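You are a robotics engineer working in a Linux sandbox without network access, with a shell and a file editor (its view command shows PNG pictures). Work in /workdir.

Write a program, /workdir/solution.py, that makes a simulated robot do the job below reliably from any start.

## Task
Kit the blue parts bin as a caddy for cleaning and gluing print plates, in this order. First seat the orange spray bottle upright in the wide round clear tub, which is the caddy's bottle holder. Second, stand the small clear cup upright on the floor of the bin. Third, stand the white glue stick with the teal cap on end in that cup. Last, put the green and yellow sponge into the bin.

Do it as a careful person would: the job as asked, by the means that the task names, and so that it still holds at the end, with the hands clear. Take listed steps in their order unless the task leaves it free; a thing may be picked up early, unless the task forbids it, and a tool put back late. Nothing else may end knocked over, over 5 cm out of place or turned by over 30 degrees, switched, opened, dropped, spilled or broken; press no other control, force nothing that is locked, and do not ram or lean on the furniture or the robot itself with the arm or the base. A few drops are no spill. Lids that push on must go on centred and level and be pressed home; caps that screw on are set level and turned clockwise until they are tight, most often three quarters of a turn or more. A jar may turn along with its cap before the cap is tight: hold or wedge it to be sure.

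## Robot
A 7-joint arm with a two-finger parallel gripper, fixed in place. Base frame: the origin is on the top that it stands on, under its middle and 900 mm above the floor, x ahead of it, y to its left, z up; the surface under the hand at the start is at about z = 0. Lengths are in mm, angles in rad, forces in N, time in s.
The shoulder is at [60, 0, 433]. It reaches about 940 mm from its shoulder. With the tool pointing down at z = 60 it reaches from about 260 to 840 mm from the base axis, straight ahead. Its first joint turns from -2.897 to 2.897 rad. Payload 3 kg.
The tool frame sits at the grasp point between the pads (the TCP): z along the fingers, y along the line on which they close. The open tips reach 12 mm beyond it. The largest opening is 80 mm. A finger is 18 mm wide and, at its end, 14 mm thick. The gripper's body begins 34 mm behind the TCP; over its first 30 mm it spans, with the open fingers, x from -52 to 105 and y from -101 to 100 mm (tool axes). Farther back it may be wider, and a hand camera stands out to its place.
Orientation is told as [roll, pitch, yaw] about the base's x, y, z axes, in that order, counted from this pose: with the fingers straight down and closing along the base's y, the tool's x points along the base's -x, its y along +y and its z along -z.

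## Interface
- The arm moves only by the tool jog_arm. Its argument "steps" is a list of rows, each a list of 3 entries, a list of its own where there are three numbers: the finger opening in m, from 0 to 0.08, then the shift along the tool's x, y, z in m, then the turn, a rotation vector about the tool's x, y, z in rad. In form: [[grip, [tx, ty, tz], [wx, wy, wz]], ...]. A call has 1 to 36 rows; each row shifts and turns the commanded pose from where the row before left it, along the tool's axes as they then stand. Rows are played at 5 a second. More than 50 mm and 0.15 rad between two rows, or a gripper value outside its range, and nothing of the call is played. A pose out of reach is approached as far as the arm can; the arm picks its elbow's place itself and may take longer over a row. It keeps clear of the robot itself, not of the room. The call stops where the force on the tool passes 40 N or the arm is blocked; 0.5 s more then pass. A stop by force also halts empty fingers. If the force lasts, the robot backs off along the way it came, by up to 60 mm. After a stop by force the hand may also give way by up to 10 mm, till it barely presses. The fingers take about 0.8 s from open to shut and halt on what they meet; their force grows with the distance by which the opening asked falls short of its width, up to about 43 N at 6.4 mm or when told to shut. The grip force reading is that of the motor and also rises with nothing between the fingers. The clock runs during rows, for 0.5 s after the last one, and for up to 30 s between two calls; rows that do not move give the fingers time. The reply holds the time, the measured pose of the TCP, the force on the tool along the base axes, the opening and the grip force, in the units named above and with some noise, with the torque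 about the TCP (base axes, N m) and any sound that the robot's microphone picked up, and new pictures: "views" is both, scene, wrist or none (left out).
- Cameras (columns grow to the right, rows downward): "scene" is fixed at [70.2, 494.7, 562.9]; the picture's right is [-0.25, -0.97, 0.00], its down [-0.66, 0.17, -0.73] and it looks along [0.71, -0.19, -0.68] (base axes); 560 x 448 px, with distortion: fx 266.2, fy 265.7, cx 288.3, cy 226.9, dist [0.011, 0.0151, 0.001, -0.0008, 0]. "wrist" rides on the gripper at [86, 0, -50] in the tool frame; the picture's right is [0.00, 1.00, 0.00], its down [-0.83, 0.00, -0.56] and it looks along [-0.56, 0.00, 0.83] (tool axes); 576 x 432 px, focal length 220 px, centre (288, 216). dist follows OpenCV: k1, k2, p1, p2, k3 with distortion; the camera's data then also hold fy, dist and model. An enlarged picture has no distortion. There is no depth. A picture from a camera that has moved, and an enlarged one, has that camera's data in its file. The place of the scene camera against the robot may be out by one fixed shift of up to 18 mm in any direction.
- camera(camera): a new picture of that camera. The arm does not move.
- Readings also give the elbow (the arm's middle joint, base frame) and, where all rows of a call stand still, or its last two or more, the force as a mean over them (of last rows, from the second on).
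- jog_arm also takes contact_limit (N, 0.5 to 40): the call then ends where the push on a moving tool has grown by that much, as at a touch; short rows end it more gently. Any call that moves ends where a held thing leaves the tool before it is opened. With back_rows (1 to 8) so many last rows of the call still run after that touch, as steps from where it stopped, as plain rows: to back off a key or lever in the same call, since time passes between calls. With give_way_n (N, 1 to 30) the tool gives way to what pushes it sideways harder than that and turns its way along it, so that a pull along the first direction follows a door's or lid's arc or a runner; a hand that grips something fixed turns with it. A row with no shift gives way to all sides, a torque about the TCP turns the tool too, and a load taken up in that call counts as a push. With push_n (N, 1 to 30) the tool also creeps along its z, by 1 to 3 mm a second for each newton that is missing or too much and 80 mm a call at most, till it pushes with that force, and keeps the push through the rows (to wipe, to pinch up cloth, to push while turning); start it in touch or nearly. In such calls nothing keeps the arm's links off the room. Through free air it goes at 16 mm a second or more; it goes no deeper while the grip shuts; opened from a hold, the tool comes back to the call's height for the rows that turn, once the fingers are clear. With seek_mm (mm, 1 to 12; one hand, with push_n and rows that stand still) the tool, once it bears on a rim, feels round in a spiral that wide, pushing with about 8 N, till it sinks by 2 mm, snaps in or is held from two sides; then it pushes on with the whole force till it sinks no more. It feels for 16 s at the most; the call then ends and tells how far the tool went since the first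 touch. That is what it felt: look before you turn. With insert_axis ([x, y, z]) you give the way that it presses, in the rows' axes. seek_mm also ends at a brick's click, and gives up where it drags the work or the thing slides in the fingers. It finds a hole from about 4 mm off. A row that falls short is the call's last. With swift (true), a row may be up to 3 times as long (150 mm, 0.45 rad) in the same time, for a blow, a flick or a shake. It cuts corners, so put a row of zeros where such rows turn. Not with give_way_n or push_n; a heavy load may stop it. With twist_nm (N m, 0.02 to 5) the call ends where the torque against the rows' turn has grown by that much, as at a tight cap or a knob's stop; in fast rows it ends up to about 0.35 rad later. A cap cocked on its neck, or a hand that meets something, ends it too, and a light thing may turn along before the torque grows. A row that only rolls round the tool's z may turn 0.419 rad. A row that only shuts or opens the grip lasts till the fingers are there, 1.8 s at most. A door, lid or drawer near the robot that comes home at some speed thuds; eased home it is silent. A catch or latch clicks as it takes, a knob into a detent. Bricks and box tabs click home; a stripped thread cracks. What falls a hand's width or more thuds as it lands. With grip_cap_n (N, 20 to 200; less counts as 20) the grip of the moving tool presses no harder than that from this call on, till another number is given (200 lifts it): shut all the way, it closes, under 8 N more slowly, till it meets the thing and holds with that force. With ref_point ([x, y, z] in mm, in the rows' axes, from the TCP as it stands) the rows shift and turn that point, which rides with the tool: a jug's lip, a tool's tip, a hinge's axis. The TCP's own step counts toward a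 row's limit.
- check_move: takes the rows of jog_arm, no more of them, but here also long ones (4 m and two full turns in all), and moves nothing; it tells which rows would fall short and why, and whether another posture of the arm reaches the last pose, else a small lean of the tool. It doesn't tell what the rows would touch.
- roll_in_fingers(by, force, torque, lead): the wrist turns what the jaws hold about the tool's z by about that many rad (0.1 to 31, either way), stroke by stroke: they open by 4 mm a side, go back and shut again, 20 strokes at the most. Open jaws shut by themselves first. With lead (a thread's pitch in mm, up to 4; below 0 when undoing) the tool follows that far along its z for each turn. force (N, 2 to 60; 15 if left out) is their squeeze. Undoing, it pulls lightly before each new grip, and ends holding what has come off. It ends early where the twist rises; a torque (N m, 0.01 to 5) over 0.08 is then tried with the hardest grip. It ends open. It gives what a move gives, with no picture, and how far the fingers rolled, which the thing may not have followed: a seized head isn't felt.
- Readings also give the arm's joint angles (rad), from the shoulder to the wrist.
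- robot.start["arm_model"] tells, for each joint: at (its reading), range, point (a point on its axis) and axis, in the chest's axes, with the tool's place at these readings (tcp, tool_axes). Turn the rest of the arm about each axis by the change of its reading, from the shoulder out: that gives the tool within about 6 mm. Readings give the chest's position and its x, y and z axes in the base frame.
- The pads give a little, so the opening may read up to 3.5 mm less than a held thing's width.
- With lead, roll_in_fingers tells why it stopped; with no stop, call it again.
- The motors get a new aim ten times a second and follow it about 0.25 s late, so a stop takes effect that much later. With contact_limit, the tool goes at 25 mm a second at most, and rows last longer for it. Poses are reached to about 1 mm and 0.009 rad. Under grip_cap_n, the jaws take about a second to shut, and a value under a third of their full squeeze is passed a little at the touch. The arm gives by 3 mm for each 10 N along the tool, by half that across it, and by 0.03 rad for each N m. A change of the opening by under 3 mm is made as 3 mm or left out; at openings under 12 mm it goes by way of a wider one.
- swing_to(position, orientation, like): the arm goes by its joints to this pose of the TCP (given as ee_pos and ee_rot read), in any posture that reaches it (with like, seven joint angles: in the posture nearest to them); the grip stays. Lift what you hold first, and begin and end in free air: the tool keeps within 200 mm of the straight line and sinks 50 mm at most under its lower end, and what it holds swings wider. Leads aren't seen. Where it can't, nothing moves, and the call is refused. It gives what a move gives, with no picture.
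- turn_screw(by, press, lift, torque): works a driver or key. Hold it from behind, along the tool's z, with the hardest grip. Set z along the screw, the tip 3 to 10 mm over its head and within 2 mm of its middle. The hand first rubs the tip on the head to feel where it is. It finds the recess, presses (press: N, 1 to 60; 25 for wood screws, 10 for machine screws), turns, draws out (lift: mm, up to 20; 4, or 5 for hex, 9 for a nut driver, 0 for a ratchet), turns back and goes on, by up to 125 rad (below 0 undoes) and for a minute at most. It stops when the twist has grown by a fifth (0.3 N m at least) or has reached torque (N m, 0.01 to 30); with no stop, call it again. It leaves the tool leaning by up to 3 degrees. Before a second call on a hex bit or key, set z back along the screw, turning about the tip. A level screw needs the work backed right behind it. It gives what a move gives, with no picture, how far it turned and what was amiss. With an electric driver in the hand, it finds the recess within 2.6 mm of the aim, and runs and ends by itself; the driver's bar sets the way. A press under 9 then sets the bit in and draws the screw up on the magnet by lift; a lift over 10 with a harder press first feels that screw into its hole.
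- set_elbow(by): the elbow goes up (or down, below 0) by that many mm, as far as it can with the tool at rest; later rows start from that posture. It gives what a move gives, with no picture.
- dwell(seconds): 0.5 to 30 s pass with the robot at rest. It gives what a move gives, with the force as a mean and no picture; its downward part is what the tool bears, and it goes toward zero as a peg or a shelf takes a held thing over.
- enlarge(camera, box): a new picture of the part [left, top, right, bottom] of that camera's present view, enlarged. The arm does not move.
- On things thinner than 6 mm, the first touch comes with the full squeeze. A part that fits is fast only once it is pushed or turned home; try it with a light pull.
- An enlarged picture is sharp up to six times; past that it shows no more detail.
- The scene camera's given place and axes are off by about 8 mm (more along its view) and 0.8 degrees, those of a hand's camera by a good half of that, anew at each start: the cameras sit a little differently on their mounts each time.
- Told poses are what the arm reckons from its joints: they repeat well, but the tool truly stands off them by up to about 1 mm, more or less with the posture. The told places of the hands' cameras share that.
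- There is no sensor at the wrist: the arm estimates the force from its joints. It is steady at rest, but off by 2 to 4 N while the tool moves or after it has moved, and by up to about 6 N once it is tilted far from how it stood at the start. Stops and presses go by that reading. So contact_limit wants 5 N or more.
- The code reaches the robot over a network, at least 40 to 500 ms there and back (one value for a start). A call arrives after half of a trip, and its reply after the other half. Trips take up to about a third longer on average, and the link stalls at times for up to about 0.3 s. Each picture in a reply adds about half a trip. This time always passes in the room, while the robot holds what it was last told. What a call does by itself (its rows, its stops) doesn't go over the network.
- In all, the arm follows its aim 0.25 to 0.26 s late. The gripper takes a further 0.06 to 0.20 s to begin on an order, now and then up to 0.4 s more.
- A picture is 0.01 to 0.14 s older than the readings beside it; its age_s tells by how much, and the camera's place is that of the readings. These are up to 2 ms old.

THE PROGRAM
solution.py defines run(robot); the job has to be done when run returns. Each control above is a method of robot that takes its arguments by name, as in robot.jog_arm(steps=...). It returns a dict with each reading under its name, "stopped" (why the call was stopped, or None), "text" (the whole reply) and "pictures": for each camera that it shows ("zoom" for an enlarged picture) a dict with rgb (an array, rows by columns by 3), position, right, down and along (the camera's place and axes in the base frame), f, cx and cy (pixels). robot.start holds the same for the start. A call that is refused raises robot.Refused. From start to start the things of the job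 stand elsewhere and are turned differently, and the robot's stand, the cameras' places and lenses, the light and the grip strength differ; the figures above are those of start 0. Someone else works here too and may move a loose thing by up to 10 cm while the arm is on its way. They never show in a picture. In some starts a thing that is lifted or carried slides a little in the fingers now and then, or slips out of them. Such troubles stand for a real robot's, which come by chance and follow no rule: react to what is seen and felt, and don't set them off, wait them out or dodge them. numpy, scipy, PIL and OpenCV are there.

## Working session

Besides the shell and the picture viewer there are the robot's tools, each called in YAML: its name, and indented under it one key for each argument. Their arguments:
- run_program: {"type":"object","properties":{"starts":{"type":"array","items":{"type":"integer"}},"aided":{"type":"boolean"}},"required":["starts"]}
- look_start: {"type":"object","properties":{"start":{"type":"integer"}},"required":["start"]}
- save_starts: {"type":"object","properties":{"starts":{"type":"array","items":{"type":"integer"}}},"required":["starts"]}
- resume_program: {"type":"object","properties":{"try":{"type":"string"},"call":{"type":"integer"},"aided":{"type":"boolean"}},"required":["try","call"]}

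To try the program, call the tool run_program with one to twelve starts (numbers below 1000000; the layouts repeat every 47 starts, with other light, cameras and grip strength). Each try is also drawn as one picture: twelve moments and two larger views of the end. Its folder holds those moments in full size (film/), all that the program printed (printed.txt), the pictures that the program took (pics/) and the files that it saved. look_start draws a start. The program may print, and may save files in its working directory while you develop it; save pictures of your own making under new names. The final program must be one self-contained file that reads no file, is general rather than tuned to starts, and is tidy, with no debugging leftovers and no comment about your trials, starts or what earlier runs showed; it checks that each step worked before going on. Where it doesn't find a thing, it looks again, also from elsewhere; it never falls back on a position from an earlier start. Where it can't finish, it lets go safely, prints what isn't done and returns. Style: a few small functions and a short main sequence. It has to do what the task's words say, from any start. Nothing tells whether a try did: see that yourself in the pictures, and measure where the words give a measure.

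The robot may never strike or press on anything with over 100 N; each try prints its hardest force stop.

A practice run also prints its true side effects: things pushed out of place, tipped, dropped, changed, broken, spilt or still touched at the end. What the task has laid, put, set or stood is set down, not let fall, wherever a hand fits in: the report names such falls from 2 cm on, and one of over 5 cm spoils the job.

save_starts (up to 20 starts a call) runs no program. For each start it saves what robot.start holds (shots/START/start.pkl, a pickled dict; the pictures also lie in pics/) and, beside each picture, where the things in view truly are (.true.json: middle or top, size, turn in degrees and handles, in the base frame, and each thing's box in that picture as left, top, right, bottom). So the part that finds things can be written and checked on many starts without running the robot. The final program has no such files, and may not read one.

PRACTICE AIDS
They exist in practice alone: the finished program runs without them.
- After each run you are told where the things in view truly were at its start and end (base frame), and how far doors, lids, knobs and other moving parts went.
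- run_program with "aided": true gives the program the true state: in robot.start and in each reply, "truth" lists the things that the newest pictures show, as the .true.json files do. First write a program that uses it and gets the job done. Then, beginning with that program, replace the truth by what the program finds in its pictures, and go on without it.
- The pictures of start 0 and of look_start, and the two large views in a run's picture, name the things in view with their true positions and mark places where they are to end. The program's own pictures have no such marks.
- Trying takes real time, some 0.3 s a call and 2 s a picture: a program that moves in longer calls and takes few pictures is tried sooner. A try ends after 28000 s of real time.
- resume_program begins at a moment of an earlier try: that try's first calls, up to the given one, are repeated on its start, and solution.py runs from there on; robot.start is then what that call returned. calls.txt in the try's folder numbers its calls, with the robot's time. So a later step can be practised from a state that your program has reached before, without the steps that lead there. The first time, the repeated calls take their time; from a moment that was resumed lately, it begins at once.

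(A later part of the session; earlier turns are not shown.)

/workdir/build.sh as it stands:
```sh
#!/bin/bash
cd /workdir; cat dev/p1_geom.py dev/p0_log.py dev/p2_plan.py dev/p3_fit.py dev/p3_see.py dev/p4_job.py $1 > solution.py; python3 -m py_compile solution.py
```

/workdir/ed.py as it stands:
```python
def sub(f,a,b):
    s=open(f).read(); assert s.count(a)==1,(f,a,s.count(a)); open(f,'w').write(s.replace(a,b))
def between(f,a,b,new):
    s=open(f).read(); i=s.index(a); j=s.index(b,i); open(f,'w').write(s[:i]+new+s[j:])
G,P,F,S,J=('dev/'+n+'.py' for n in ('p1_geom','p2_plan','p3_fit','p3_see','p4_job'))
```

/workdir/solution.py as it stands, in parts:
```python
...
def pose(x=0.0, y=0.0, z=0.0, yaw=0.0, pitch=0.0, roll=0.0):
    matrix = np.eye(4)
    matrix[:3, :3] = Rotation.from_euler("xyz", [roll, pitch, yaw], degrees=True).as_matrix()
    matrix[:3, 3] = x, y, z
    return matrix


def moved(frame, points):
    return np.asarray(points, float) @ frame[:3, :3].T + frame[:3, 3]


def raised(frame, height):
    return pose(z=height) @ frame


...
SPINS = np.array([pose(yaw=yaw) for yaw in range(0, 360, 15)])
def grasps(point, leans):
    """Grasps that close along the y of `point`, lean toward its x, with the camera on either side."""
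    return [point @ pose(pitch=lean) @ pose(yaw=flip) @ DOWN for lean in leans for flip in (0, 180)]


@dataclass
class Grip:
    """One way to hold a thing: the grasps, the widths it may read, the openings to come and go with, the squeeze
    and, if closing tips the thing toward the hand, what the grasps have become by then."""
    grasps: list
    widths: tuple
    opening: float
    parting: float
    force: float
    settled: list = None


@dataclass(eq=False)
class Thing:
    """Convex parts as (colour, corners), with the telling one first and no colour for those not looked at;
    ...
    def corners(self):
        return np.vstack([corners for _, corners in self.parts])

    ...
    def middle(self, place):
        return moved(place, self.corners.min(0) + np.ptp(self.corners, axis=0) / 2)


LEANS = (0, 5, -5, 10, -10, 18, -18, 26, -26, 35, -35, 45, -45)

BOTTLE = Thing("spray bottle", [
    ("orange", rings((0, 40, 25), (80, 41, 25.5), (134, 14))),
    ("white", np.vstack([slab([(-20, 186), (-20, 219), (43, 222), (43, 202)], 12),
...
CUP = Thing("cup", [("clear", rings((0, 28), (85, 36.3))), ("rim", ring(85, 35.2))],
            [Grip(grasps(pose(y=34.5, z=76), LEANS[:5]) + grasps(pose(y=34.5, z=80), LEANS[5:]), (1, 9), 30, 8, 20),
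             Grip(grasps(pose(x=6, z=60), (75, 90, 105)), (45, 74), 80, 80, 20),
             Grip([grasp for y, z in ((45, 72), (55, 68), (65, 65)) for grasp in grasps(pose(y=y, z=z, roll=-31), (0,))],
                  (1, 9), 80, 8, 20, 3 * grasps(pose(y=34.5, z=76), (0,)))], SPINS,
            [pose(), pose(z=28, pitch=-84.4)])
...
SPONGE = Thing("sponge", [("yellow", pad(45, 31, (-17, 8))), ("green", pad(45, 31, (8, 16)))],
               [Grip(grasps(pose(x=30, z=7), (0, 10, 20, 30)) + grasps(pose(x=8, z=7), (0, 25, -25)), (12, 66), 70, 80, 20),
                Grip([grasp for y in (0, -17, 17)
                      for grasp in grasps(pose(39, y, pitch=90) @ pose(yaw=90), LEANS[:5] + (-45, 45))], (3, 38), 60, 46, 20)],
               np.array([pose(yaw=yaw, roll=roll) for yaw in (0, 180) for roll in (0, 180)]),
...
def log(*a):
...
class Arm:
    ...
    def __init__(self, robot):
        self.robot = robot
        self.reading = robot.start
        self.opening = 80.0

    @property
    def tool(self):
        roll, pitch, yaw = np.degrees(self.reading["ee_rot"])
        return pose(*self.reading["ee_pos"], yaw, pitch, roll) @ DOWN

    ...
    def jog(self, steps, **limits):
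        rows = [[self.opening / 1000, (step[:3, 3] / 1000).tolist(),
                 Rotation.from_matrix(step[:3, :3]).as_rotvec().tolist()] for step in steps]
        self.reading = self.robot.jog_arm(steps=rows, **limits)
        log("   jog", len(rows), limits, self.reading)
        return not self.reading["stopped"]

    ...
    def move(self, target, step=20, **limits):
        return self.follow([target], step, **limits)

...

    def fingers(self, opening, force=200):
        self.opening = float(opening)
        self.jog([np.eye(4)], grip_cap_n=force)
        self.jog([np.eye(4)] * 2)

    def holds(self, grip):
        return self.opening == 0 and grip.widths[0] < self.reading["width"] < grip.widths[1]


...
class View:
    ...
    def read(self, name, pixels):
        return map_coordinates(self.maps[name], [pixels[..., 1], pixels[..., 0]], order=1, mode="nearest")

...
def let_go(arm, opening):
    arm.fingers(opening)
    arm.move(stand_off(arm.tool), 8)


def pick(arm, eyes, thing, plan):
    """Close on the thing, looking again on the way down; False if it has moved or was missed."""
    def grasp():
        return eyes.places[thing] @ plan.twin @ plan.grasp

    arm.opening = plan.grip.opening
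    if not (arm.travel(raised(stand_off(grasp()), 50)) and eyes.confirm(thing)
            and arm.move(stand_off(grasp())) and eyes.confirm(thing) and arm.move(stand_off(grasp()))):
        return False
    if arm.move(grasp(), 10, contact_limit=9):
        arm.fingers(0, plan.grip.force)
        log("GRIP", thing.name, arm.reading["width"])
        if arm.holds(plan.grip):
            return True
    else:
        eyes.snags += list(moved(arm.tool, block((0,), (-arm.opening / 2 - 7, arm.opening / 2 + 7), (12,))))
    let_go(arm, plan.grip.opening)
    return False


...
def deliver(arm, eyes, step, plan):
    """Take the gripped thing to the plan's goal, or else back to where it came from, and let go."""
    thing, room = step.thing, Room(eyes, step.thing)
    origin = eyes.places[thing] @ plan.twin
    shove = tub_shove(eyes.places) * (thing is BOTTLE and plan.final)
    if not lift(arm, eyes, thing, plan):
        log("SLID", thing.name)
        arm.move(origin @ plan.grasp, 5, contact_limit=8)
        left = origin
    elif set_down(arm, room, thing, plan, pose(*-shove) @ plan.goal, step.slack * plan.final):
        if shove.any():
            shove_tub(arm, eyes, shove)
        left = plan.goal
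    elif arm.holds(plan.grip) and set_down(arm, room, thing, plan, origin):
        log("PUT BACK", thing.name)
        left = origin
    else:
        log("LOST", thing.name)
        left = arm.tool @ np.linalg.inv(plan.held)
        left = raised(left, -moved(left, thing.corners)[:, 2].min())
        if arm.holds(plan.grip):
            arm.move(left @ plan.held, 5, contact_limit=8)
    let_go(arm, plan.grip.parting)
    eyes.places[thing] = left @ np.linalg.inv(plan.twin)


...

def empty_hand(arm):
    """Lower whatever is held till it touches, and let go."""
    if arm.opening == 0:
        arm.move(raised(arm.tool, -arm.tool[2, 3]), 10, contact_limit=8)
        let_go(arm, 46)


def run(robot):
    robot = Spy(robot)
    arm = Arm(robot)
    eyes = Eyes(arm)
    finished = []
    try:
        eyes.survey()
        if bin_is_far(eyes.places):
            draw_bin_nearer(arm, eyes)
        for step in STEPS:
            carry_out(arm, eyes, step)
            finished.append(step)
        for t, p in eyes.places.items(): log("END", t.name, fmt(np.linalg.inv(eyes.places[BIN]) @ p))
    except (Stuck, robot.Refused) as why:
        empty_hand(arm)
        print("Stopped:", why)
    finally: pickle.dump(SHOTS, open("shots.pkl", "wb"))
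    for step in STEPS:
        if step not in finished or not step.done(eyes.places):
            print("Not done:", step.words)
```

View /workdir/m.png

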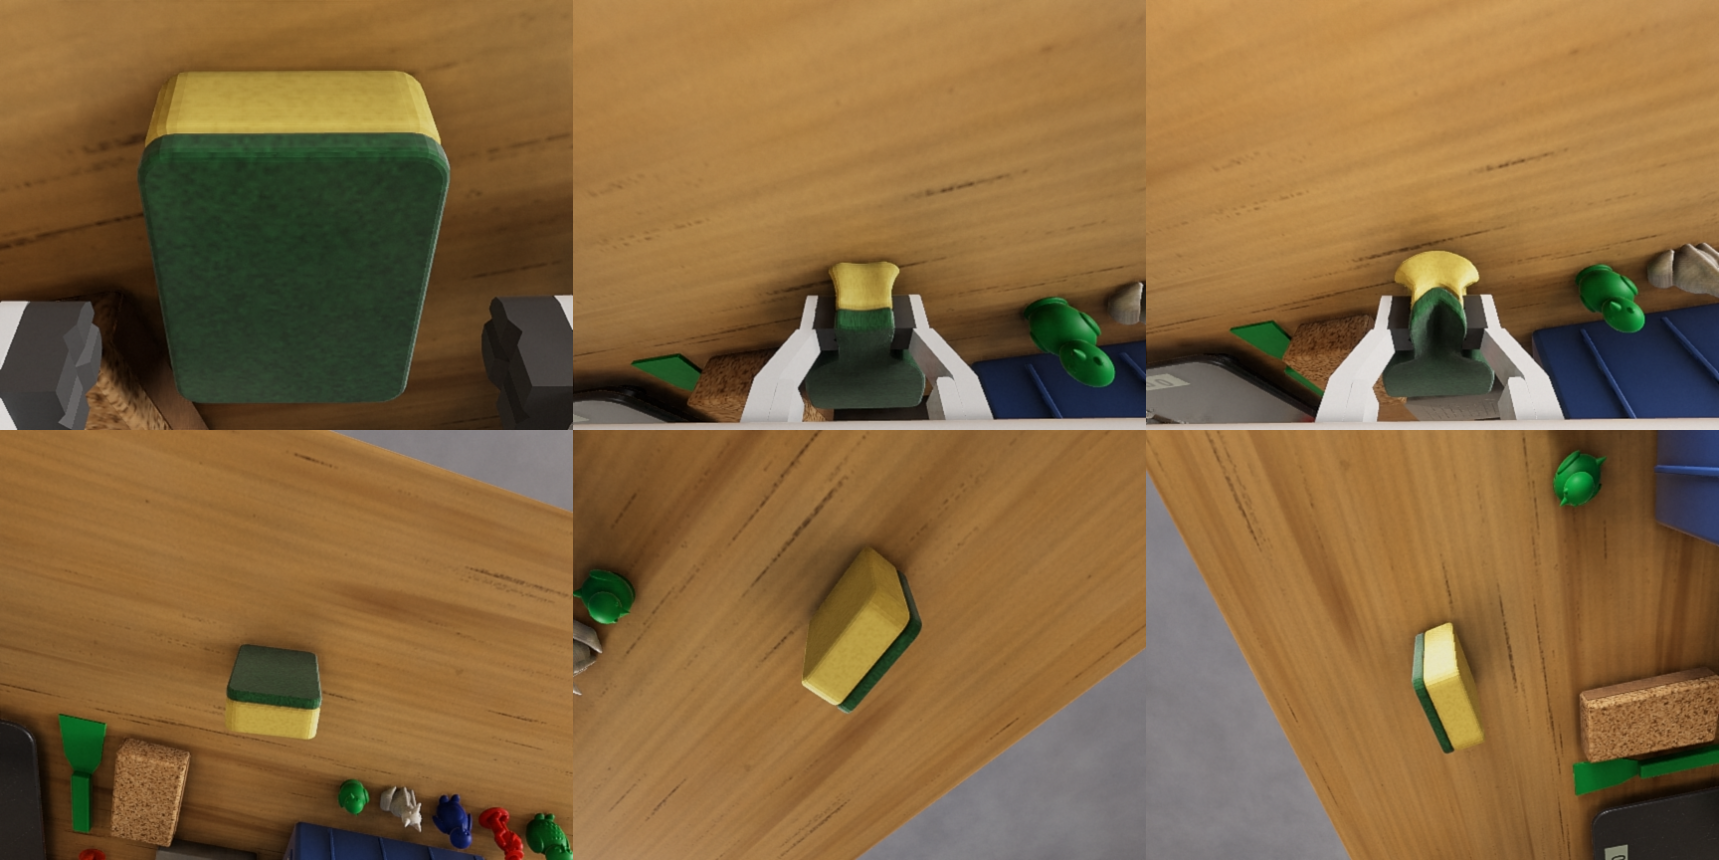

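```bash
cd /workdir && python - <<'E'
from ed import *
between(G,"@dataclass\nclass Grip:","@dataclass(eq=False)",'''@dataclass
class Grip:
    """One way to hold a thing: the grasps, the widths it may read, the openings to come and go with, the most
    force, the opening to close to and, if closing tips the thing toward the hand, the grasps that result."""
    grasps: list
    widths: tuple
    opening: float
    parting: float
    force: float = 20
    closed: float = 0
    settled: list = None


''')
sub(G,"(1, 9), 30, 8, 20),","(1, 9), 30, 8),")
sub(G,"(45, 74), 80, 80, 20),","(45, 74), 80, 80),")
sub(G,"(1, 9), 80, 8, 20, 3 * grasps(","(1, 9), 80, 8, settled=3 * grasps(")
sub(G,"(12, 66), 70, 80, 20),","(38, 66), 70, 80, closed=40),")
sub(G,"(3, 38), 60, 46, 20)],","(15, 38), 60, 46, closed=17)],")
between(P,"    def fingers(self, opening","\n\n" if 0 else "        return self.opening == 0 and",'''    def fingers(self, opening, grip=None):
        self.opening, self.grip = float(opening), grip
        self.jog([np.eye(4)], grip_cap_n=grip.force if grip else 200)
        self.jog([np.eye(4)] * 2)

    @property
    def holding(self):
''')
sub(P,'''        return self.opening == 0 and grip.widths[0] < self.reading["width"] < grip.widths[1]
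''','''        return (self.grip is not None and self.reading["finger_force"] > 1.5
                and self.grip.widths[0] < self.reading["width"] < self.grip.widths[1])
''')
sub(P,"        self.opening = 80.0\n","        self.opening = 80.0\n        self.grip = None\n")
s=open(J).read().replace("arm.holds(plan.grip)","arm.holding").replace("arm.fingers(0, plan.grip.force)","arm.fingers(plan.grip.closed, plan.grip)").replace('log("GRIP", thing.name, arm.reading["width"])','log("GRIP", thing.name, arm.reading["width"], arm.reading["finger_force"])')
open(J,'w').write(s)
between(J,'''        log("LOST"''','''    let_go(arm, plan.grip.parting)''','''        log("LOST", thing.name)
        left = thing.settled(arm.tool @ np.linalg.inv(plan.held))
        lower_load(arm)
''')
between(J,"def empty_hand(arm):","def run(",'')
sub(J,"def pick(arm",'''def lower_load(arm):
    """Lower whatever is held, straight down, till it touches."""
    if arm.holding:
        arm.move(raised(arm.tool, -arm.tool[2, 3]), 10, contact_limit=8)


def pick(arm''')
sub(J,"        empty_hand(arm)\n","        if arm.grip:\n            lower_load(arm)\n            let_go(arm, arm.grip.parting)\n")
sub(G,'''        return moved(place, self.corners.min(0) + np.ptp(self.corners, axis=0) / 2)
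''','''        return moved(place, self.corners.min(0) + np.ptp(self.corners, axis=0) / 2)

    def settled(self, place):
        """The pose at rest on the bench that is most like `place`."""
        ways = np.array([spin @ rest for spin in SPINS for rest in self.rests])
        return pose(*place[:2, 3]) @ ways[(ways[:, :3, :3] * place[:3, :3]).sum((1, 2)).argmax()]
''')
E
./build.sh; python -c "import solution"; grep -n "holds\|empty_hand" solution.py; grep -A22 "staged 26.5" runs/016_start27/log.txt | grep "jog" | cut -c1-220
```

```text
4:base frame. A grasp is the pose of the tool in the frame of the thing that it holds.
   jog 32 {} t=418.4 p=[726.0, 344.0, 294.4] r=[0.0, 0.141, 1.822] F=[0.7, -2.1, -1.3] w=69.6 ff=0.1 q=[0.41, 0.82, 0.15, 1.19, -0.26, 1.18, -1.2]
   jog 32 {} t=425.4 p=[641.6, 328.8, 283.3] r=[0.0, 0.427, -1.161] F=[0.7, -2.2, -0.7] w=69.6 ff=0.0 q=[0.53, 0.54, -0.13, 1.72, 0.61, 0.98, 1.22]
   jog 25 {} t=431.1 p=[614.4, 321.6, 279.7] r=[0.002, 0.525, -2.183] F=[1.2, -1.4, 0.1] w=69.6 ff=0.0 q=[0.7, 0.37, -0.14, 2.11, 0.97, 0.28, 1.87]
   jog 6 {} t=433.8 p=[614.2, 322.4, 119.1] r=[0.002, 0.525, -2.185] F=[1.4, -2.7, -0.1] w=69.6 ff=0.0 q=[0.51, 0.75, 0.11, 1.89, 1.5, 0.11, 1.29]
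   jog 32 {} t=441.0 p=[602.3, 371.2, 300.4] r=[-0.001, 0.026, -0.824] F=[-0.3, -1.2, -0.5] w=69.6 ff=0.1 q=[0.76, 0.48, -0.19, 1.76, 0.14, 0.92, 1.33]
   jog 4 {} t=442.3 p=[601.9, 374.8, 299.9] r=[0.0, -0.005, -0.765] F=[-0.1, -3.4, 0.7] w=69.6 ff=0.0 q=[0.77, 0.48, -0.19, 1.76, 0.1, 0.91, 1.31]
   jog 1 {} t=444.0 p=[601.8, 374.7, 299.8] r=[-0.003, 0.005, -0.764] F=[0.0, -2.8, 0.2] w=69.6 ff=0.0 q=[0.77, 0.48, -0.18, 1.76, 0.11, 0.92, 1.3]
   jog 32 {} t=451.1 p=[621.1, 307.4, 300.5] r=[-0.005, -0.003, 1.323] F=[1.6, -1.1, 0.2] w=69.6 ff=0.1 q=[0.42, 0.42, 0.09, 1.85, -0.05, 0.87, -0.79]
   jog 1 {} t=451.9 p=[621.1, 307.3, 300.5] r=[-0.005, -0.004, 1.331] F=[1.6, -0.8, 0.2] w=69.6 ff=0.1 q=[0.41, 0.42, 0.1, 1.85, -0.05, 0.87, -0.8]
   jog 1 {} t=452.6 p=[621.6, 308.4, 299.4] r=[0.007, 0.004, 1.332] F=[0.8, -1.4, 0.4] w=69.6 ff=0.2 q=[0.41, 0.43, 0.1, 1.83, -0.05, 0.89, -0.8]
   jog 32 {} t=459.8 p=[669.2, 357.0, 299.4] r=[0.0, 0.0, -2.862] F=[0.6, -2.0, -0.6] w=69.6 ff=0.1 q=[0.18, 0.67, 0.44, 1.51, -0.31, 1.03, -2.72]
   jog 1 {} t=461.7 p=[669.5, 358.0, 300.5] r=[0.0, 0.0, -2.862] F=[-0.3, -2.1, -0.4] w=69.6 ff=0.1 q=[0.36, 0.63, 0.21, 1.52, -0.14, 1.01, -2.81]
   jog 1 {} t=463.3 p=[669.5, 357.9, 300.4] r=[0.0, 0.0, -2.854] F=[-0.1, -1.9, 0.0] w=69.6 ff=0.1 q=[0.36, 0.63, 0.21, 1.52, -0.14, 1.01, -2.82]
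```

run_program:
  starts: [1,2,4,8,9,11]
  aided: true

```text
start 1: the program ran to its end; ended at 519 s after 237 calls; force stops 0; side effects: none; picture: runs/017_start1/film.png
truly, at the start (base frame, mm): alcohol spray bottle middle [243.0, 316.0, 112.0], turned -142.0 degrees; sample tub middle [672.0, 248.0, 45.0], turned -135.0 degrees; rinsing cup middle [558.0, 600.0, 43.0], turned -7.0 degrees; glue stick middle [267.0, 80.0, 49.0], turned -42.0 degrees; sponge middle [478.0, 282.0, 16.0]; parts bin middle [707.0, 283.0, 63.0], turned -45.0 degrees; small spray bottle trigger middle [268.0, 335.0, 180.0], turned to -0.0 degrees (shut 0.0, open 20.0)
truly, at the end (base frame, mm): alcohol spray bottle middle [672.0, 238.0, 120.0], turned 120.0 degrees; sample tub middle [672.0, 248.0, 45.0], turned -135.0 degrees; rinsing cup middle [732.0, 353.0, 47.0], turned -23.0 degrees; sample bin top [707.0, 283.0, 4.0], turned -45.0 degrees; glue stick middle [731.0, 353.0, 57.0], turned -150.0 degrees; sponge middle [756.0, 295.0, 52.0]; parts bin middle [707.0, 283.0, 63.0], turned -45.0 degrees; small spray bottle trigger middle [688.0, 211.0, 188.0], turned to -0.0 degrees (shut 0.0, open 20.0); penguin figurine middle [642.0, 403.0, 27.0], turned -115.0 degrees; fox figurine middle [599.0, 362.0, 25.0], turned -145.0 degrees; gnome figurine middle [683.0, 441.0, 37.0], turned -150.0 degrees; chick figurine middle [567.0, 324.0, 20.0], turned -105.0 degrees; owl figurine middle [719.0, 482.0, 30.0], turned -125.0 degrees; printed box lid middle [587.0, 120.0, 11.0], turned -135.0 degrees; scrap tin middle [696.0, 67.0, 30.0], turned -135.0 degrees; sanding block middle [460.0, 149.0, 15.0], turned -47.0 degrees
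truly, parts that move: small spray bottle trigger turns from 0 (shut) to 20 (open) degrees: -0 at the start, -0 to -0 on the way, -0 at the end; kitchen scale tare button slides from 0 (shut) to 2 (open) mm: -0 at the start, -0 to -0 on the way, -0 at the end; green gear turns from 0 (shut) to 360 (open) degrees: -0 at the start, -0 to -0 on the way, -0 at the end; green gear turns from 0 (shut) to 360 (open) degrees: -0 at the start, -0 to -0 on the way, -0 at the end; green sun gear turns from 0 (shut) to 360 (open) degrees: 0 at the start, 0 to 0 on the way, 0 at the end; green gear turns from 0 (shut) to 360 (open) degrees: -0 at the start, -0 to -0 on the way, -0 at the end

start 2: the program ran to its end; ended at 611 s after 257 calls; force stops 0; side effects: none; picture: runs/017_start2/film.png
truly, at the start (base frame, mm): alcohol spray bottle middle [403.0, 471.0, 112.0], turned -150.0 degrees; sample tub middle [778.0, 354.0, 45.0], turned -135.0 degrees; rinsing cup middle [596.0, 572.0, 43.0], turned 45.0 degrees; sample bin top [813.0, 389.0, 4.0], turned -45.0 degrees; glue stick middle [351.0, 179.0, 49.0], turned 0.0 degrees; sponge middle [586.0, 390.0, 16.0]; parts bin middle [813.0, 389.0, 63.0], turned -45.0 degrees; kitchen scale tare button middle [371.0, 103.0, 19.0], slid to -0.0 (shut 0.0, open 2.0); kitchen scale middle [470.0, 81.0, 9.0], turned -135.0 degrees; plastic scraper middle [521.0, 203.0, 6.0], turned -135.0 degrees; small spray bottle trigger middle [430.0, 487.0, 180.0], turned to -0.0 degrees (shut 0.0, open 20.0); squirrel figurine middle [611.0, 119.0, 28.0], turned 175.0 degrees; cracked print middle [314.0, 58.0, 17.0], turned -120.0 degrees; cracked print middle [370.0, 2.0, 14.0], turned -155.0 degrees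; sanding block middle [566.0, 255.0, 15.0], turned -47.0 degrees; toy sailboat middle [425.0, -51.0, 24.0], turned -125.0 degrees
truly, at the end (base frame, mm): alcohol spray bottle middle [810.0, 385.0, 120.0], turned -164.0 degrees; sample tub middle [805.0, 379.0, 45.0], turned -124.0 degrees; rinsing cup middle [706.0, 333.0, 47.0], turned 58.0 degrees; glue stick middle [704.0, 333.0, 57.0], turned -144.0 degrees; sponge middle [750.0, 294.0, 52.0]; parts bin middle [776.0, 364.0, 63.0], turned -44.0 degrees; small spray bottle trigger middle [839.0, 394.0, 188.0], turned to -0.0 degrees (shut 0.0, open 20.0); chick figurine middle [673.0, 430.0, 20.0], turned -105.0 degrees; fox figurine middle [705.0, 468.0, 25.0], turned -145.0 degrees; penguin figurine middle [748.0, 509.0, 27.0], turned -115.0 degrees; printed box lid middle [684.0, 217.0, 11.0], turned -134.0 degrees; scrap tin middle [803.0, 173.0, 30.0], turned -135.0 degrees; print offcut middle [793.0, 191.0, 9.0], turned -135.0 degrees; gnome figurine middle [789.0, 547.0, 37.0], turned -150.0 degrees; print offcut middle [803.0, 173.0, 9.0], turned -129.0 degrees; print offcut middle [812.0, 156.0, 9.0], turned -123.0 degrees
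truly, parts that move: kitchen scale tare button slides from 0 (shut) to 2 (open) mm: -0 at the start, -0 to -0 on the way, -0 at the end; small spray bottle trigger turns from 0 (shut) to 20 (open) degrees: -0 at the start, -0 to -0 on the way, -0 at the end; green gear turns from 0 (shut) to 360 (open) degrees: -0 at the start, -0 to -0 on the way, -0 at the end; green gear turns from 0 (shut) to 360 (open) degrees: -0 at the start, -0 to -0 on the way, -0 at the end; green sun gear turns from 0 (shut) to 360 (open) degrees: 0 at the start, 0 to 0 on the way, 0 at the end; green gear turns from 0 (shut) to 360 (open) degrees: -0 at the start, -0 to -0 on the way, -0 at the end; green gear turns from 0 (shut) to 360 (open) degrees: -0 at the start, -0 to -0 on the way, -0 at the end; green planet carrier turns from 0 (shut) to 360 (open) degrees: 0 at the start, 0 to 0 on the way, 0 at the end

start 4: the program ran to its end; ended at 524 s after 229 calls; force stops 0; side effects: none; picture: runs/017_start4/film.png
truly, at the start (base frame, mm): alcohol spray bottle middle [210.0, 233.0, 112.0], turned 18.0 degrees; sample tub middle [636.0, 212.0, 45.0], turned -135.0 degrees; rinsing cup middle [631.0, 520.0, 43.0], turned 153.0 degrees; glue stick middle [523.0, 161.0, 49.0], turned 146.0 degrees; sponge middle [469.0, 242.0, 16.0]; parts bin middle [672.0, 248.0, 63.0], turned -45.0 degrees; small spray bottle trigger middle [181.0, 223.0, 180.0], turned to -0.0 degrees (shut 0.0, open 20.0); sanding block middle [424.0, 113.0, 15.0], turned -47.0 degrees; chick figurine middle [532.0, 289.0, 20.0], turned -105.0 degrees; plastic scraper middle [380.0, 62.0, 6.0], turned -135.0 degrees
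truly, at the end (base frame, mm): alcohol spray bottle middle [626.0, 220.0, 120.0], turned -60.0 degrees; sample tub middle [636.0, 212.0, 45.0], turned -135.0 degrees; rinsing cup middle [699.0, 316.0, 47.0], turned 176.0 degrees; sample bin top [672.0, 248.0, 4.0], turned -45.0 degrees; glue stick middle [699.0, 319.0, 57.0], turned -157.0 degrees; sponge middle [721.0, 260.0, 52.0]; parts bin middle [672.0, 248.0, 63.0], turned -45.0 degrees; small spray bottle trigger middle [611.0, 246.0, 188.0], turned to -0.0 degrees (shut 0.0, open 20.0); penguin figurine middle [606.0, 368.0, 27.0], turned -115.0 degrees; gnome figurine middle [648.0, 405.0, 37.0], turned -150.0 degrees; fox figurine middle [563.0, 327.0, 25.0], turned -145.0 degrees; chick figurine middle [532.0, 289.0, 20.0], turned -105.0 degrees; owl figurine middle [684.0, 446.0, 30.0], turned -125.0 degrees; printed box lid middle [552.0, 85.0, 11.0], turned -135.0 degrees; scrap tin middle [661.0, 32.0, 30.0], turned -135.0 degrees; sanding block middle [424.0, 113.0, 15.0], turned -47.0 degrees
truly, parts that move: small spray bottle trigger turns from 0 (shut) to 20 (open) degrees: -0 at the start, -0 to -0 on the way, -0 at the end; kitchen scale tare button slides from 0 (shut) to 2 (open) mm: -0 at the start, -0 to -0 on the way, -0 at the end

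start 8: the program ran to its end; ended at 595 s after 247 calls; force stops 0; side effects: none; picture: runs/017_start8/film.png
truly, at the start (base frame, mm): alcohol spray bottle middle [420.0, 341.0, 112.0], turned 164.0 degrees; sample tub middle [636.0, 212.0, 45.0], turned -135.0 degrees; rinsing cup middle [539.0, 442.0, 43.0], turned -123.0 degrees; sample bin top [672.0, 248.0, 4.0], turned -45.0 degrees; glue stick middle [300.0, 306.0, 49.0], turned 65.0 degrees; sponge middle [488.0, 205.0, 16.0]; parts bin middle [672.0, 248.0, 63.0], turned -45.0 degrees; filament spool middle [740.0, -103.0, 563.0], turned -135.0 degrees; squirrel figurine middle [470.0, -23.0, 28.0], turned 175.0 degrees; kitchen scale middle [329.0, -60.0, 9.0], turned -135.0 degrees; plastic scraper middle [380.0, 62.0, 6.0], turned -135.0 degrees; sanding block middle [424.0, 113.0, 15.0], turned -47.0 degrees; printed box lid middle [552.0, 85.0, 11.0], turned -135.0 degrees; small spray bottle trigger middle [449.0, 333.0, 180.0], turned to -0.0 degrees (shut 0.0, open 20.0); filament spool middle [495.0, -240.0, 34.0], turned -115.0 degrees; kitchen scale tare button middle [229.0, -38.0, 19.0], slid to -0.0 (shut 0.0, open 2.0)
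truly, at the end (base frame, mm): alcohol spray bottle middle [638.0, 204.0, 120.0], turned 120.0 degrees; sample tub middle [636.0, 212.0, 45.0], turned -135.0 degrees; rinsing cup middle [699.0, 315.0, 47.0], turned -135.0 degrees; sample bin top [672.0, 248.0, 4.0], turned -45.0 degrees; glue stick middle [702.0, 315.0, 57.0], turned 44.0 degrees; sponge middle [726.0, 256.0, 52.0]; parts bin middle [672.0, 248.0, 63.0], turned -45.0 degrees; small spray bottle trigger middle [653.0, 177.0, 188.0], turned to -0.0 degrees (shut 0.0, open 20.0); penguin figurine middle [606.0, 368.0, 27.0], turned -115.0 degrees; fox figurine middle [563.0, 327.0, 25.0], turned -145.0 degrees; gnome figurine middle [648.0, 405.0, 37.0], turned -150.0 degrees; chick figurine middle [532.0, 289.0, 20.0], turned -105.0 degrees; owl figurine middle [684.0, 446.0, 30.0], turned -125.0 degrees; printed box lid middle [552.0, 85.0, 11.0], turned -135.0 degrees; scrap tin middle [661.0, 32.0, 30.0], turned -135.0 degrees; sanding block middle [424.0, 113.0, 15.0], turned -47.0 degrees
truly, parts that move: small spray bottle trigger turns from 0 (shut) to 20 (open) degrees: -0 at the start, -0 to -0 on the way, -0 at the end; kitchen scale tare button slides from 0 (shut) to 2 (open) mm: -0 at the start, -0 to -0 on the way, -0 at the end

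start 9: the program ran to its end; ended at 541 s after 255 calls; force stops 0; side effects: none; picture: runs/017_start9/film.png
truly, at the start (base frame, mm): alcohol spray bottle middle [540.0, 428.0, 112.0], turned 8.0 degrees; sample tub middle [636.0, 212.0, 45.0], turned -135.0 degrees; rinsing cup middle [485.0, 546.0, 43.0], turned -8.0 degrees; sample bin top [672.0, 248.0, 4.0], turned -45.0 degrees; glue stick middle [271.0, 216.0, 49.0], turned -99.0 degrees; sponge middle [433.0, 262.0, 16.0]; parts bin middle [672.0, 248.0, 63.0], turned -45.0 degrees; filament spool middle [740.0, -103.0, 563.0], turned -135.0 degrees; printed box lid middle [552.0, 85.0, 11.0], turned -135.0 degrees; sanding block middle [424.0, 113.0, 15.0], turned -47.0 degrees; squirrel figurine middle [470.0, -23.0, 28.0], turned 175.0 degrees; small spray bottle trigger middle [509.0, 424.0, 180.0], turned to -0.0 degrees (shut 0.0, open 20.0); plastic scraper middle [380.0, 62.0, 6.0], turned -135.0 degrees; scrap tin middle [661.0, 32.0, 30.0], turned -135.0 degrees; print offcut middle [652.0, 50.0, 9.0], turned -135.0 degrees; print offcut middle [661.0, 32.0, 9.0], turned -129.0 degrees
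truly, at the end (base frame, mm): alcohol spray bottle middle [629.0, 218.0, 120.0], turned -60.0 degrees; sample tub middle [636.0, 212.0, 45.0], turned -135.0 degrees; rinsing cup middle [700.0, 318.0, 47.0], turned -22.0 degrees; sample bin top [672.0, 248.0, 4.0], turned -45.0 degrees; glue stick middle [699.0, 320.0, 57.0], turned 177.0 degrees; sponge middle [722.0, 263.0, 52.0]; parts bin middle [672.0, 248.0, 63.0], turned -45.0 degrees; small spray bottle trigger middle [614.0, 245.0, 188.0], turned to -0.0 degrees (shut 0.0, open 20.0); penguin figurine middle [606.0, 368.0, 27.0], turned -115.0 degrees; gnome figurine middle [648.0, 405.0, 37.0], turned -150.0 degrees; fox figurine middle [563.0, 327.0, 25.0], turned -145.0 degrees; chick figurine middle [532.0, 289.0, 20.0], turned -105.0 degrees; owl figurine middle [684.0, 446.0, 30.0], turned -125.0 degrees; printed box lid middle [552.0, 85.0, 11.0], turned -135.0 degrees; scrap tin middle [661.0, 32.0, 30.0], turned -135.0 degrees; print offcut middle [670.0, 14.0, 9.0], turned -123.0 degrees
truly, parts that move: small spray bottle trigger turns from 0 (shut) to 20 (open) degrees: -0 at the start, -0 to -0 on the way, -0 at the end; kitchen scale tare button slides from 0 (shut) to 2 (open) mm: -0 at the start, -0 to -0 on the way, -0 at the end

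start 11: the program ran to its end; ended at 873 s after 424 calls; force stops 0; side effects: none; picture: runs/017_start11/film.png
truly, at the start (base frame, mm): alcohol spray bottle middle [604.0, 57.0, 112.0], turned -26.0 degrees; sample tub middle [700.0, -300.0, 45.0], turned 180.0 degrees; rinsing cup middle [917.0, -57.0, 43.0], turned -136.0 degrees; sample bin top [750.0, -300.0, 4.0], turned -90.0 degrees; glue stick middle [268.0, -116.0, 49.0], turned 92.0 degrees; sponge middle [469.0, -99.0, 16.0]; parts bin middle [750.0, -300.0, 63.0], turned -90.0 degrees; small spray bottle trigger middle [577.0, 70.0, 180.0], turned to -0.0 degrees (shut 0.0, open 20.0)
truly, at the end (base frame, mm): alcohol spray bottle middle [652.0, -290.0, 120.0], turned -105.0 degrees; sample tub middle [654.0, -297.0, 45.0], turned -179.0 degrees; rinsing cup middle [659.0, -29.0, 43.0], turned 103.0 degrees; glue stick middle [268.0, -116.0, 49.0], turned 92.0 degrees; sponge middle [469.0, -99.0, 16.0]; parts bin middle [705.0, -295.0, 63.0], turned -90.0 degrees; small spray bottle trigger middle [660.0, -260.0, 188.0], turned to -0.0 degrees (shut 0.0, open 20.0); chick figurine middle [680.0, -172.0, 20.0], turned -150.0 degrees; fox figurine middle [729.0, -168.0, 25.0], turned 170.0 degrees; penguin figurine middle [789.0, -169.0, 27.0], turned -160.0 degrees; gnome figurine middle [845.0, -172.0, 37.0], turned 165.0 degrees; sanding block middle [480.0, -220.0, 15.0], turned -92.0 degrees; owl figurine middle [899.0, -168.0, 30.0], turned -170.0 degrees
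truly, parts that move: small spray bottle trigger turns from 0 (shut) to 20 (open) degrees: -0 at the start, -0 to -0 on the way, -0 at the end; kitchen scale tare button slides from 0 (shut) to 2 (open) mm: -0 at the start, -0 to -0 on the way, -0 at the end
Stopped: the cup did not get to its place
Not done: stand the cup in the bin
Not done: stand the glue stick in the cup
Not done: put the sponge into the bin
```

```bash
cd /workdir && cat > sh.sh <<'E'
#!/bin/bash
# sh.sh RUN...: very short log
for r in "$@"; do echo "=== $r"; grep -E "^(plan|  staged|GRIP|SLID|LOST|PUT|END|set down|   SHORT)|STOP" runs/$r/log.txt | sed -E 's/ q=\[[^]]*\]//; s/ r=\[[^]]*\]//; s/ rpy\[[^]]*\]//; s/the force on the tool changed.*/touch/; s/spray //; s/ stick//; s/^(set down [a-z]+) \[[^]]*\]/\1/; s/, /,/g' | cut -c1-150 | tr '\n' '|' | sed 's/|plan/\nplan/g; s/|END bin/\nEND bin/'; echo; cat runs/$r/printed.txt; done
E
chmod +x sh.sh; ./sh.sh 017_start{11,1,2,4,8,9}; grep -E "^see" runs/017_start11/log.txt | head -12 | cut -c1-150
```

```text
=== 017_start11
GRIP bin 3.1 23.7
plan bottle take 1.0 leave 1.0 direct 2.0 0|GRIP bottle 23.9 24.2|set down bottle short by -3.0 room [69.7 72.6]|   jog 6 {'contact_limit': 8} t=236.1 p=[649.5,-296.8,208.6] F=[-0.7,1.7,-4.9] w=23.9 ff=24.2 STOP stopped in row 6: touch
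plan cup take 1.2 leave 2.6 direct 7.8 32|  staged 6.9 18 [1.2]|GRIP cup 5.6 22.4|set down cup short by -3.0 room [119.2 119.1]|   jog 6 {'contact_limit': 8} t=307.5 p=[682.1,-2.6,80.7] F=[-0.9,0.6,1.9] w=5.6 ff=22.4 STOP stopped in row 6: touch
plan cup take 1.0 leave 2.6 direct 3.6 0|GRIP cup 4.3 23.7|set down cup short by 13.0 room [-14.   7.]|   jog 11 {'contact_limit': 14} t=363.8 p=[799.0,-255.0,203.1] F=[0.0,0.3,0.5] w=4.0 ff=24.4 STOP stopped in row 5: touch|set down cup short by -3.0 room [78.5 78.5]|   jog 6 {'contact_limit': 8} t=371.9 p=[654.3,-32.8,80.2] F=[-0.1,0.7,1.1] w=4.0 ff=23.8 STOP stopped in row 6: touch|PUT BACK cup
plan cup take 1.0 leave 2.6 direct 3.6 0|GRIP cup 4.7 21.5|set down cup short by 13.0 room [-14.   7.]|   jog 11 {'contact_limit': 14} t=433.5 p=[798.7,-271.6,202.6] F=[-0.6,1.1,2.8] w=4.3 ff=20.4 STOP stopped in row 4: touch|set down cup short by -3.0 room [69.9 69.9]|   jog 6 {'contact_limit': 8} t=441.4 p=[653.8,-45.2,79.4] F=[0.3,1.4,1.9] w=4.3 ff=20.2 STOP stopped in row 6: touch|PUT BACK cup
plan cup take 1.0 leave 2.6 direct 3.6 0|GRIP cup 4.0 21.4|set down cup short by 13.0 room [-14.   7.]|   jog 11 {'contact_limit': 14} t=501.2 p=[797.5,-272.6,202.7] F=[0.7,1.4,1.4] w=3.7 ff=20.9 STOP stopped in row 4: touch|set down cup short by -3.0 room [71.7 71.7]|   jog 6 {'contact_limit': 8} t=509.3 p=[652.1,-48.9,79.4] F=[0.2,1.4,0.7] w=3.7 ff=21.7 STOP stopped in row 6: touch|PUT BACK cup
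plan cup take 1.0 leave 2.6 direct 3.6 0|GRIP cup 4.7 18.4|set down cup short by 13.0 room [-14.   7.]|   jog 11 {'contact_limit': 14} t=567.4 p=[797.4,-272.7,202.9] F=[-0.1,1.9,1.1] w=4.7 ff=17.9 STOP stopped in row 4: touch|set down cup short by -3.0 room [70.1 70.1]|   jog 6 {'contact_limit': 8} t=575.2 p=[645.2,-45.9,80.0] F=[0.3,2.4,1.5] w=4.7 ff=17.8 STOP stopped in row 6: touch|PUT BACK cup
plan cup take 1.0 leave 2.6 direct 3.6 0|GRIP cup 5.0 20.8|set down cup short by 13.0 room [-14.   7.]|   jog 11 {'contact_limit': 14} t=632.7 p=[797.5,-272.6,202.1] F=[0.1,0.5,2.5] w=4.7 ff=19.8 STOP stopped in row 5: touch|set down cup short by -3.0 room [70.3 70.3]|   jog 6 {'contact_limit': 8} t=640.6 p=[641.3,-46.2,79.4] F=[-0.8,1.1,1.0] w=4.7 ff=20.0 STOP stopped in row 6: touch|PUT BACK cup
plan cup take 1.0 leave 2.6 direct 3.6 0|GRIP cup 5.0 20.2|set down cup short by 13.0 room [-14.   7.]|   jog 11 {'contact_limit': 14} t=701.4 p=[797.3,-272.6,201.9] F=[1.3,1.3,1.7] w=4.7 ff=19.7 STOP stopped in row 5: touch|set down cup short by -3.0 room [71.1 71.1]|   jog 6 {'contact_limit': 8} t=710.6 p=[638.1,-45.3,79.6] F=[0.1,-0.1,0.3] w=4.7 ff=19.5 STOP stopped in row 6: touch|PUT BACK cup
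plan cup take 1.0 leave 2.6 direct 3.6 0|GRIP cup 5.0 19.4|set down cup short by 13.0 room [-14.   7.]|   jog 11 {'contact_limit': 14} t=769.3 p=[797.3,-271.4,201.7] F=[0.7,1.1,0.6] w=4.7 ff=18.9 STOP stopped in row 5: touch|set down cup short by -3.0 room [73. 73.]|   jog 6 {'contact_limit': 8} t=777.9 p=[636.3,-46.5,78.5] F=[-0.5,0.8,2.1] w=4.7 ff=19.2 STOP stopped in row 6: touch|PUT BACK cup
plan cup take 1.0 leave 2.6 direct 3.6 0|GRIP cup 4.0 24.1|set down cup short by 13.0 room [-14.   7.]|   jog 11 {'contact_limit': 14} t=837.4 p=[800.1,-273.2,202.2] F=[-0.2,2.1,1.3] w=3.7 ff=24.0 STOP stopped in row 5: touch|set down cup short by -3.0 room [74.8 74.8]|   jog 6 {'contact_limit': 8} t=845.4 p=[628.0,-36.6,79.7] F=[0.0,1.8,1.2] w=3.7 ff=24.2 STOP stopped in row 6: touch|PUT BACK cup|
Stopped: the cup did not get to its place
Not done: stand the cup in the bin
Not done: stand the glue stick in the cup
Not done: put the sponge into the bin
=== 017_start1
plan bottle take 1.0 leave 1.0 direct 2.0 0|GRIP bottle 24.0 38.9|set down bottle short by -3.0 room [71.1 74. ]|   jog 6 {'contact_limit': 8} t=200.4 p=[667.0,245.7,207.8] F=[0.7,-2.2,-3.4] w=24.0 ff=39.0 STOP stopped in row 6: touch
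plan cup take 1.0 leave 2.6 direct 3.6 0|GRIP cup 4.3 19.9|set down cup short by 13.0 room [-12.3   7. ]
plan glue take 1.2 leave 2.7 direct 5.0 10|GRIP glue 24.7 23.1|set down glue short by 6.0 room [-5.9  6.3]
plan sponge take 7.2 leave 2.6 direct inf 0|  staged 18.6 1 [12.2]|GRIP sponge 41.3 6.1|set down sponge short by -3.0 room [123.7 123.7]
plan sponge take 1.0 leave 2.6 direct 3.6 29|GRIP sponge 17.8 6.5|set down sponge short by 12.0 room [-3.  7.]
END bin [-0.0,0.0,0.0]|END bottle [-1.5,-54.4,8.0]|END cup [-33.0,65.3,4.0]|END glue [-33.0,65.9,8.0]|END sponge [23.8,44.1,52.0]|END tub [-0.2,-50.9,4.0]|
=== 017_start2
GRIP bin 3.0 29.9
plan bottle take 1.0 leave 1.1 direct 2.2 12|GRIP bottle 24.0 30.5|set down bottle short by -3.0 room [80.6 83.2]|   jog 3 {'contact_limit': 8} t=262.3 p=[799.3,382.3,213.1] F=[3.3,-1.3,-3.7] w=24.0 ff=30.0 STOP stopped in row 3: touch
plan cup take 1.0 leave 2.6 direct 3.6 1|GRIP cup 4.6 18.1|set down cup short by 13.0 room [-14.   7.]
plan glue take 1.0 leave 2.7 direct 3.8 7|GRIP glue 25.1 23.9|set down glue short by 2.0 room [-2.3  6.4]
plan sponge take 4.7 leave 7.8 direct inf 0|  staged 20.1 1 [8.2]|GRIP sponge 41.6 5.6|set down sponge short by -3.0 room [117.2 117.2]|   SHORT 24.8
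plan sponge take 1.0 leave 7.8 direct 8.8 36|   jog 1 {'grip_cap_n': 20} t=559.6 p=[413.1,340.3,87.3] F=[3.8,-0.3,0.9] w=18.9 ff=5.8 STOP stopped in row 1: the held thing left the tool; the comma|GRIP sponge 18.9 6.0|set down sponge short by 17.0 room [-5.9  0.9]
END bin [-0.0,0.0,0.0]|END bottle [4.2,30.0,8.0]|END cup [-29.4,-71.4,4.0]|END glue [-30.9,-71.8,8.0]|END sponge [27.1,-68.6,52.0]|END tub [10.5,30.2,4.0]|
=== 017_start4
plan bottle take 1.1 leave 1.0 direct 2.2 12|GRIP bottle 23.9 36.1|set down bottle short by -3.0 room [73.9 76.7]|   jog 6 {'contact_limit': 8} t=188.0 p=[631.6,210.0,212.7] F=[2.6,0.9,-4.7] w=23.9 ff=36.1 STOP stopped in row 6: touch
plan cup take 1.0 leave 2.6 direct 3.6 0|GRIP cup 4.4 21.8|set down cup short by 13.0 room [-12.3   7. ]
plan glue take 3.5 leave 2.7 direct 6.5 10|GRIP glue 24.3 21.7|set down glue short by 6.0 room [-5.4  6.2]
plan sponge take 2.6 leave 2.6 direct inf 0|  staged 9.1 1 [2.6]|GRIP sponge 40.5 5.8|set down sponge short by -3.0 room [99. 99.]
plan sponge take 1.0 leave 2.6 direct 3.6 29|GRIP sponge 17.5 6.6|set down sponge short by 12.0 room [-3.  7.]
END bin [0.0,0.0,0.0]|END bottle [-4.4,-54.9,8.0]|END cup [-29.3,66.7,4.0]|END glue [-31.2,69.8,8.0]|END sponge [24.3,44.8,52.0]|END tub [-0.5,-51.3,4.0]|
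=== 017_start8
plan bottle take 1.0 leave 1.0 direct 2.0 0|GRIP bottle 24.0 37.1|set down bottle short by -3.0 room [71.6 74.5]|   jog 6 {'contact_limit': 8} t=212.0 p=[634.5,208.3,208.1] F=[1.1,1.7,-3.6] w=24.0 ff=36.9 STOP stopped in row 6: touch
plan cup take 1.0 leave 2.6 direct 3.6 0
plan cup take 1.0 leave 2.6 direct 3.6 0|GRIP cup 4.8 19.1|set down cup short by 13.0 room [-12.3   7. ]
plan glue take 1.0 leave 2.7 direct 3.8 2|GRIP glue 24.5 22.3|set down glue short by 0.0 room [-0.8  6.2]
plan sponge take 4.7 leave 2.6 direct inf 0|  staged 11.1 1 [4.7]|   jog 1 {'grip_cap_n': 20} t=461.1 p=[471.2,178.5,23.4] F=[1.9,-1.4,2.7] w=32.5 ff=9.5 STOP stopped in row 1: the held thing left the tool; the comma|GRIP sponge 41.2 6.0|set down sponge short by -3.0 room [111.4 111.4]
plan sponge take 1.0 leave 2.6 direct 3.6 29|GRIP sponge 17.5 6.6|set down sponge short by 12.0 room [-3.  7.]
END bin [-0.0,0.0,0.0]|END bottle [-1.2,-53.0,8.0]|END cup [-28.6,66.2,4.0]|END glue [-26.4,69.2,8.0]|END sponge [30.2,45.4,52.0]|END tub [0.2,-50.9,4.0]|
=== 017_start9
plan bottle take 1.0 leave 1.0 direct 2.0 0|GRIP bottle 24.0 25.8|set down bottle short by -3.0 room [71.3 74.1]|   jog 6 {'contact_limit': 8} t=183.4 p=[632.4,210.6,207.5] F=[-0.2,-1.5,-6.6] w=24.0 ff=25.8 STOP stopped in row 6: touch
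plan cup take 1.0 leave 2.6 direct 3.6 0
plan cup take 1.0 leave 2.6 direct 3.6 0|GRIP cup 5.0 26.1|set down cup short by 13.0 room [-14.   7.]
plan glue take 1.1 leave 2.7 direct 3.8 5|GRIP glue 24.8 25.7|set down glue short by 0.0 room [-0.7  6.4]
plan sponge take 1.0 leave 2.6 direct inf 0|  staged 7.5 1 [1.1]|GRIP sponge 42.0 6.0|set down sponge short by -3.0 room [99. 99.]
plan sponge take 1.0 leave 2.6 direct 3.6 15|GRIP sponge 18.8 6.4|set down sponge short by 12.0 room [-5.3  7. ]
END bin [-0.0,0.0,0.0]|END bottle [-0.7,-53.7,8.0]|END cup [-32.1,69.9,4.0]|END glue [-32.0,70.1,8.0]|END sponge [22.0,48.1,52.0]|END tub [0.1,-50.9,4.0]|
see #13 survey spray bottle 0.46 [612.2, 52.1, 0.0] rpy[0.0, 0.0, 152.6] err [1.6, -1.5, -0.0] yaw -1.4
see #13 survey cup 0.64 [916.2, -57.9, -0.0] rpy[0.0, 0.0, 1.6] err [-0.8, -0.9, -0.0]
see #13 survey glue stick 0.62 [269.3, -116.2, -0.0] rpy[0.0, 0.0, -7.0] err [1.3, -0.2, -0.0]
see #13 survey sponge 0.55 [470.7, -99.4, 16.5] rpy[0.0, 0.0, 10.7] err [1.7, -0.4, 0.5] yaw -0.3
see #16 study tub 0.59 [699.4, -300.8, 4.0] rpy[0.0, 0.0, -25.7] err [-0.6, -0.8, -0.0]
see #18 confirm bin 0.50 [815.1, -300.2, -0.0] rpy[0.0, 0.0, -89.9] err [65.1, -0.2, 0.0] yaw 0.1
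see #19 confirm bin 0.50 [808.4, -300.7, -0.0] rpy[0.0, 0.0, -89.9] err [58.4, -0.7, 0.0] yaw 0.1
see #22 study bin 0.28 [742.1, -295.1, -0.0] rpy[0.0, 0.0, -89.7] err [38.1, -0.1, -0.0] yaw 0.3
see #22 study tub 0.58 [654.0, -297.5, 4.0] rpy[0.0, 0.0, -27.4] err [0.0, -0.5, -0.0]
see #23 confirm spray bottle 0.44 [611.5, 52.2, 0.0] rpy[0.0, 0.0, 153.5] err [0.8, -1.5, -0.0] yaw -0.5
see #24 confirm spray bottle 0.49 [611.3, 52.2, 0.0] rpy[0.0, 0.0, 153.2] err [0.6, -1.5, -0.0] yaw -0.8
see #25 sag spray bottle 0.63 [610.8, 52.4, -5.5] rpy[0.0, 0.0, 153.6] err [0.1, -0.3, -5.5] yaw -0.4 6.5
```

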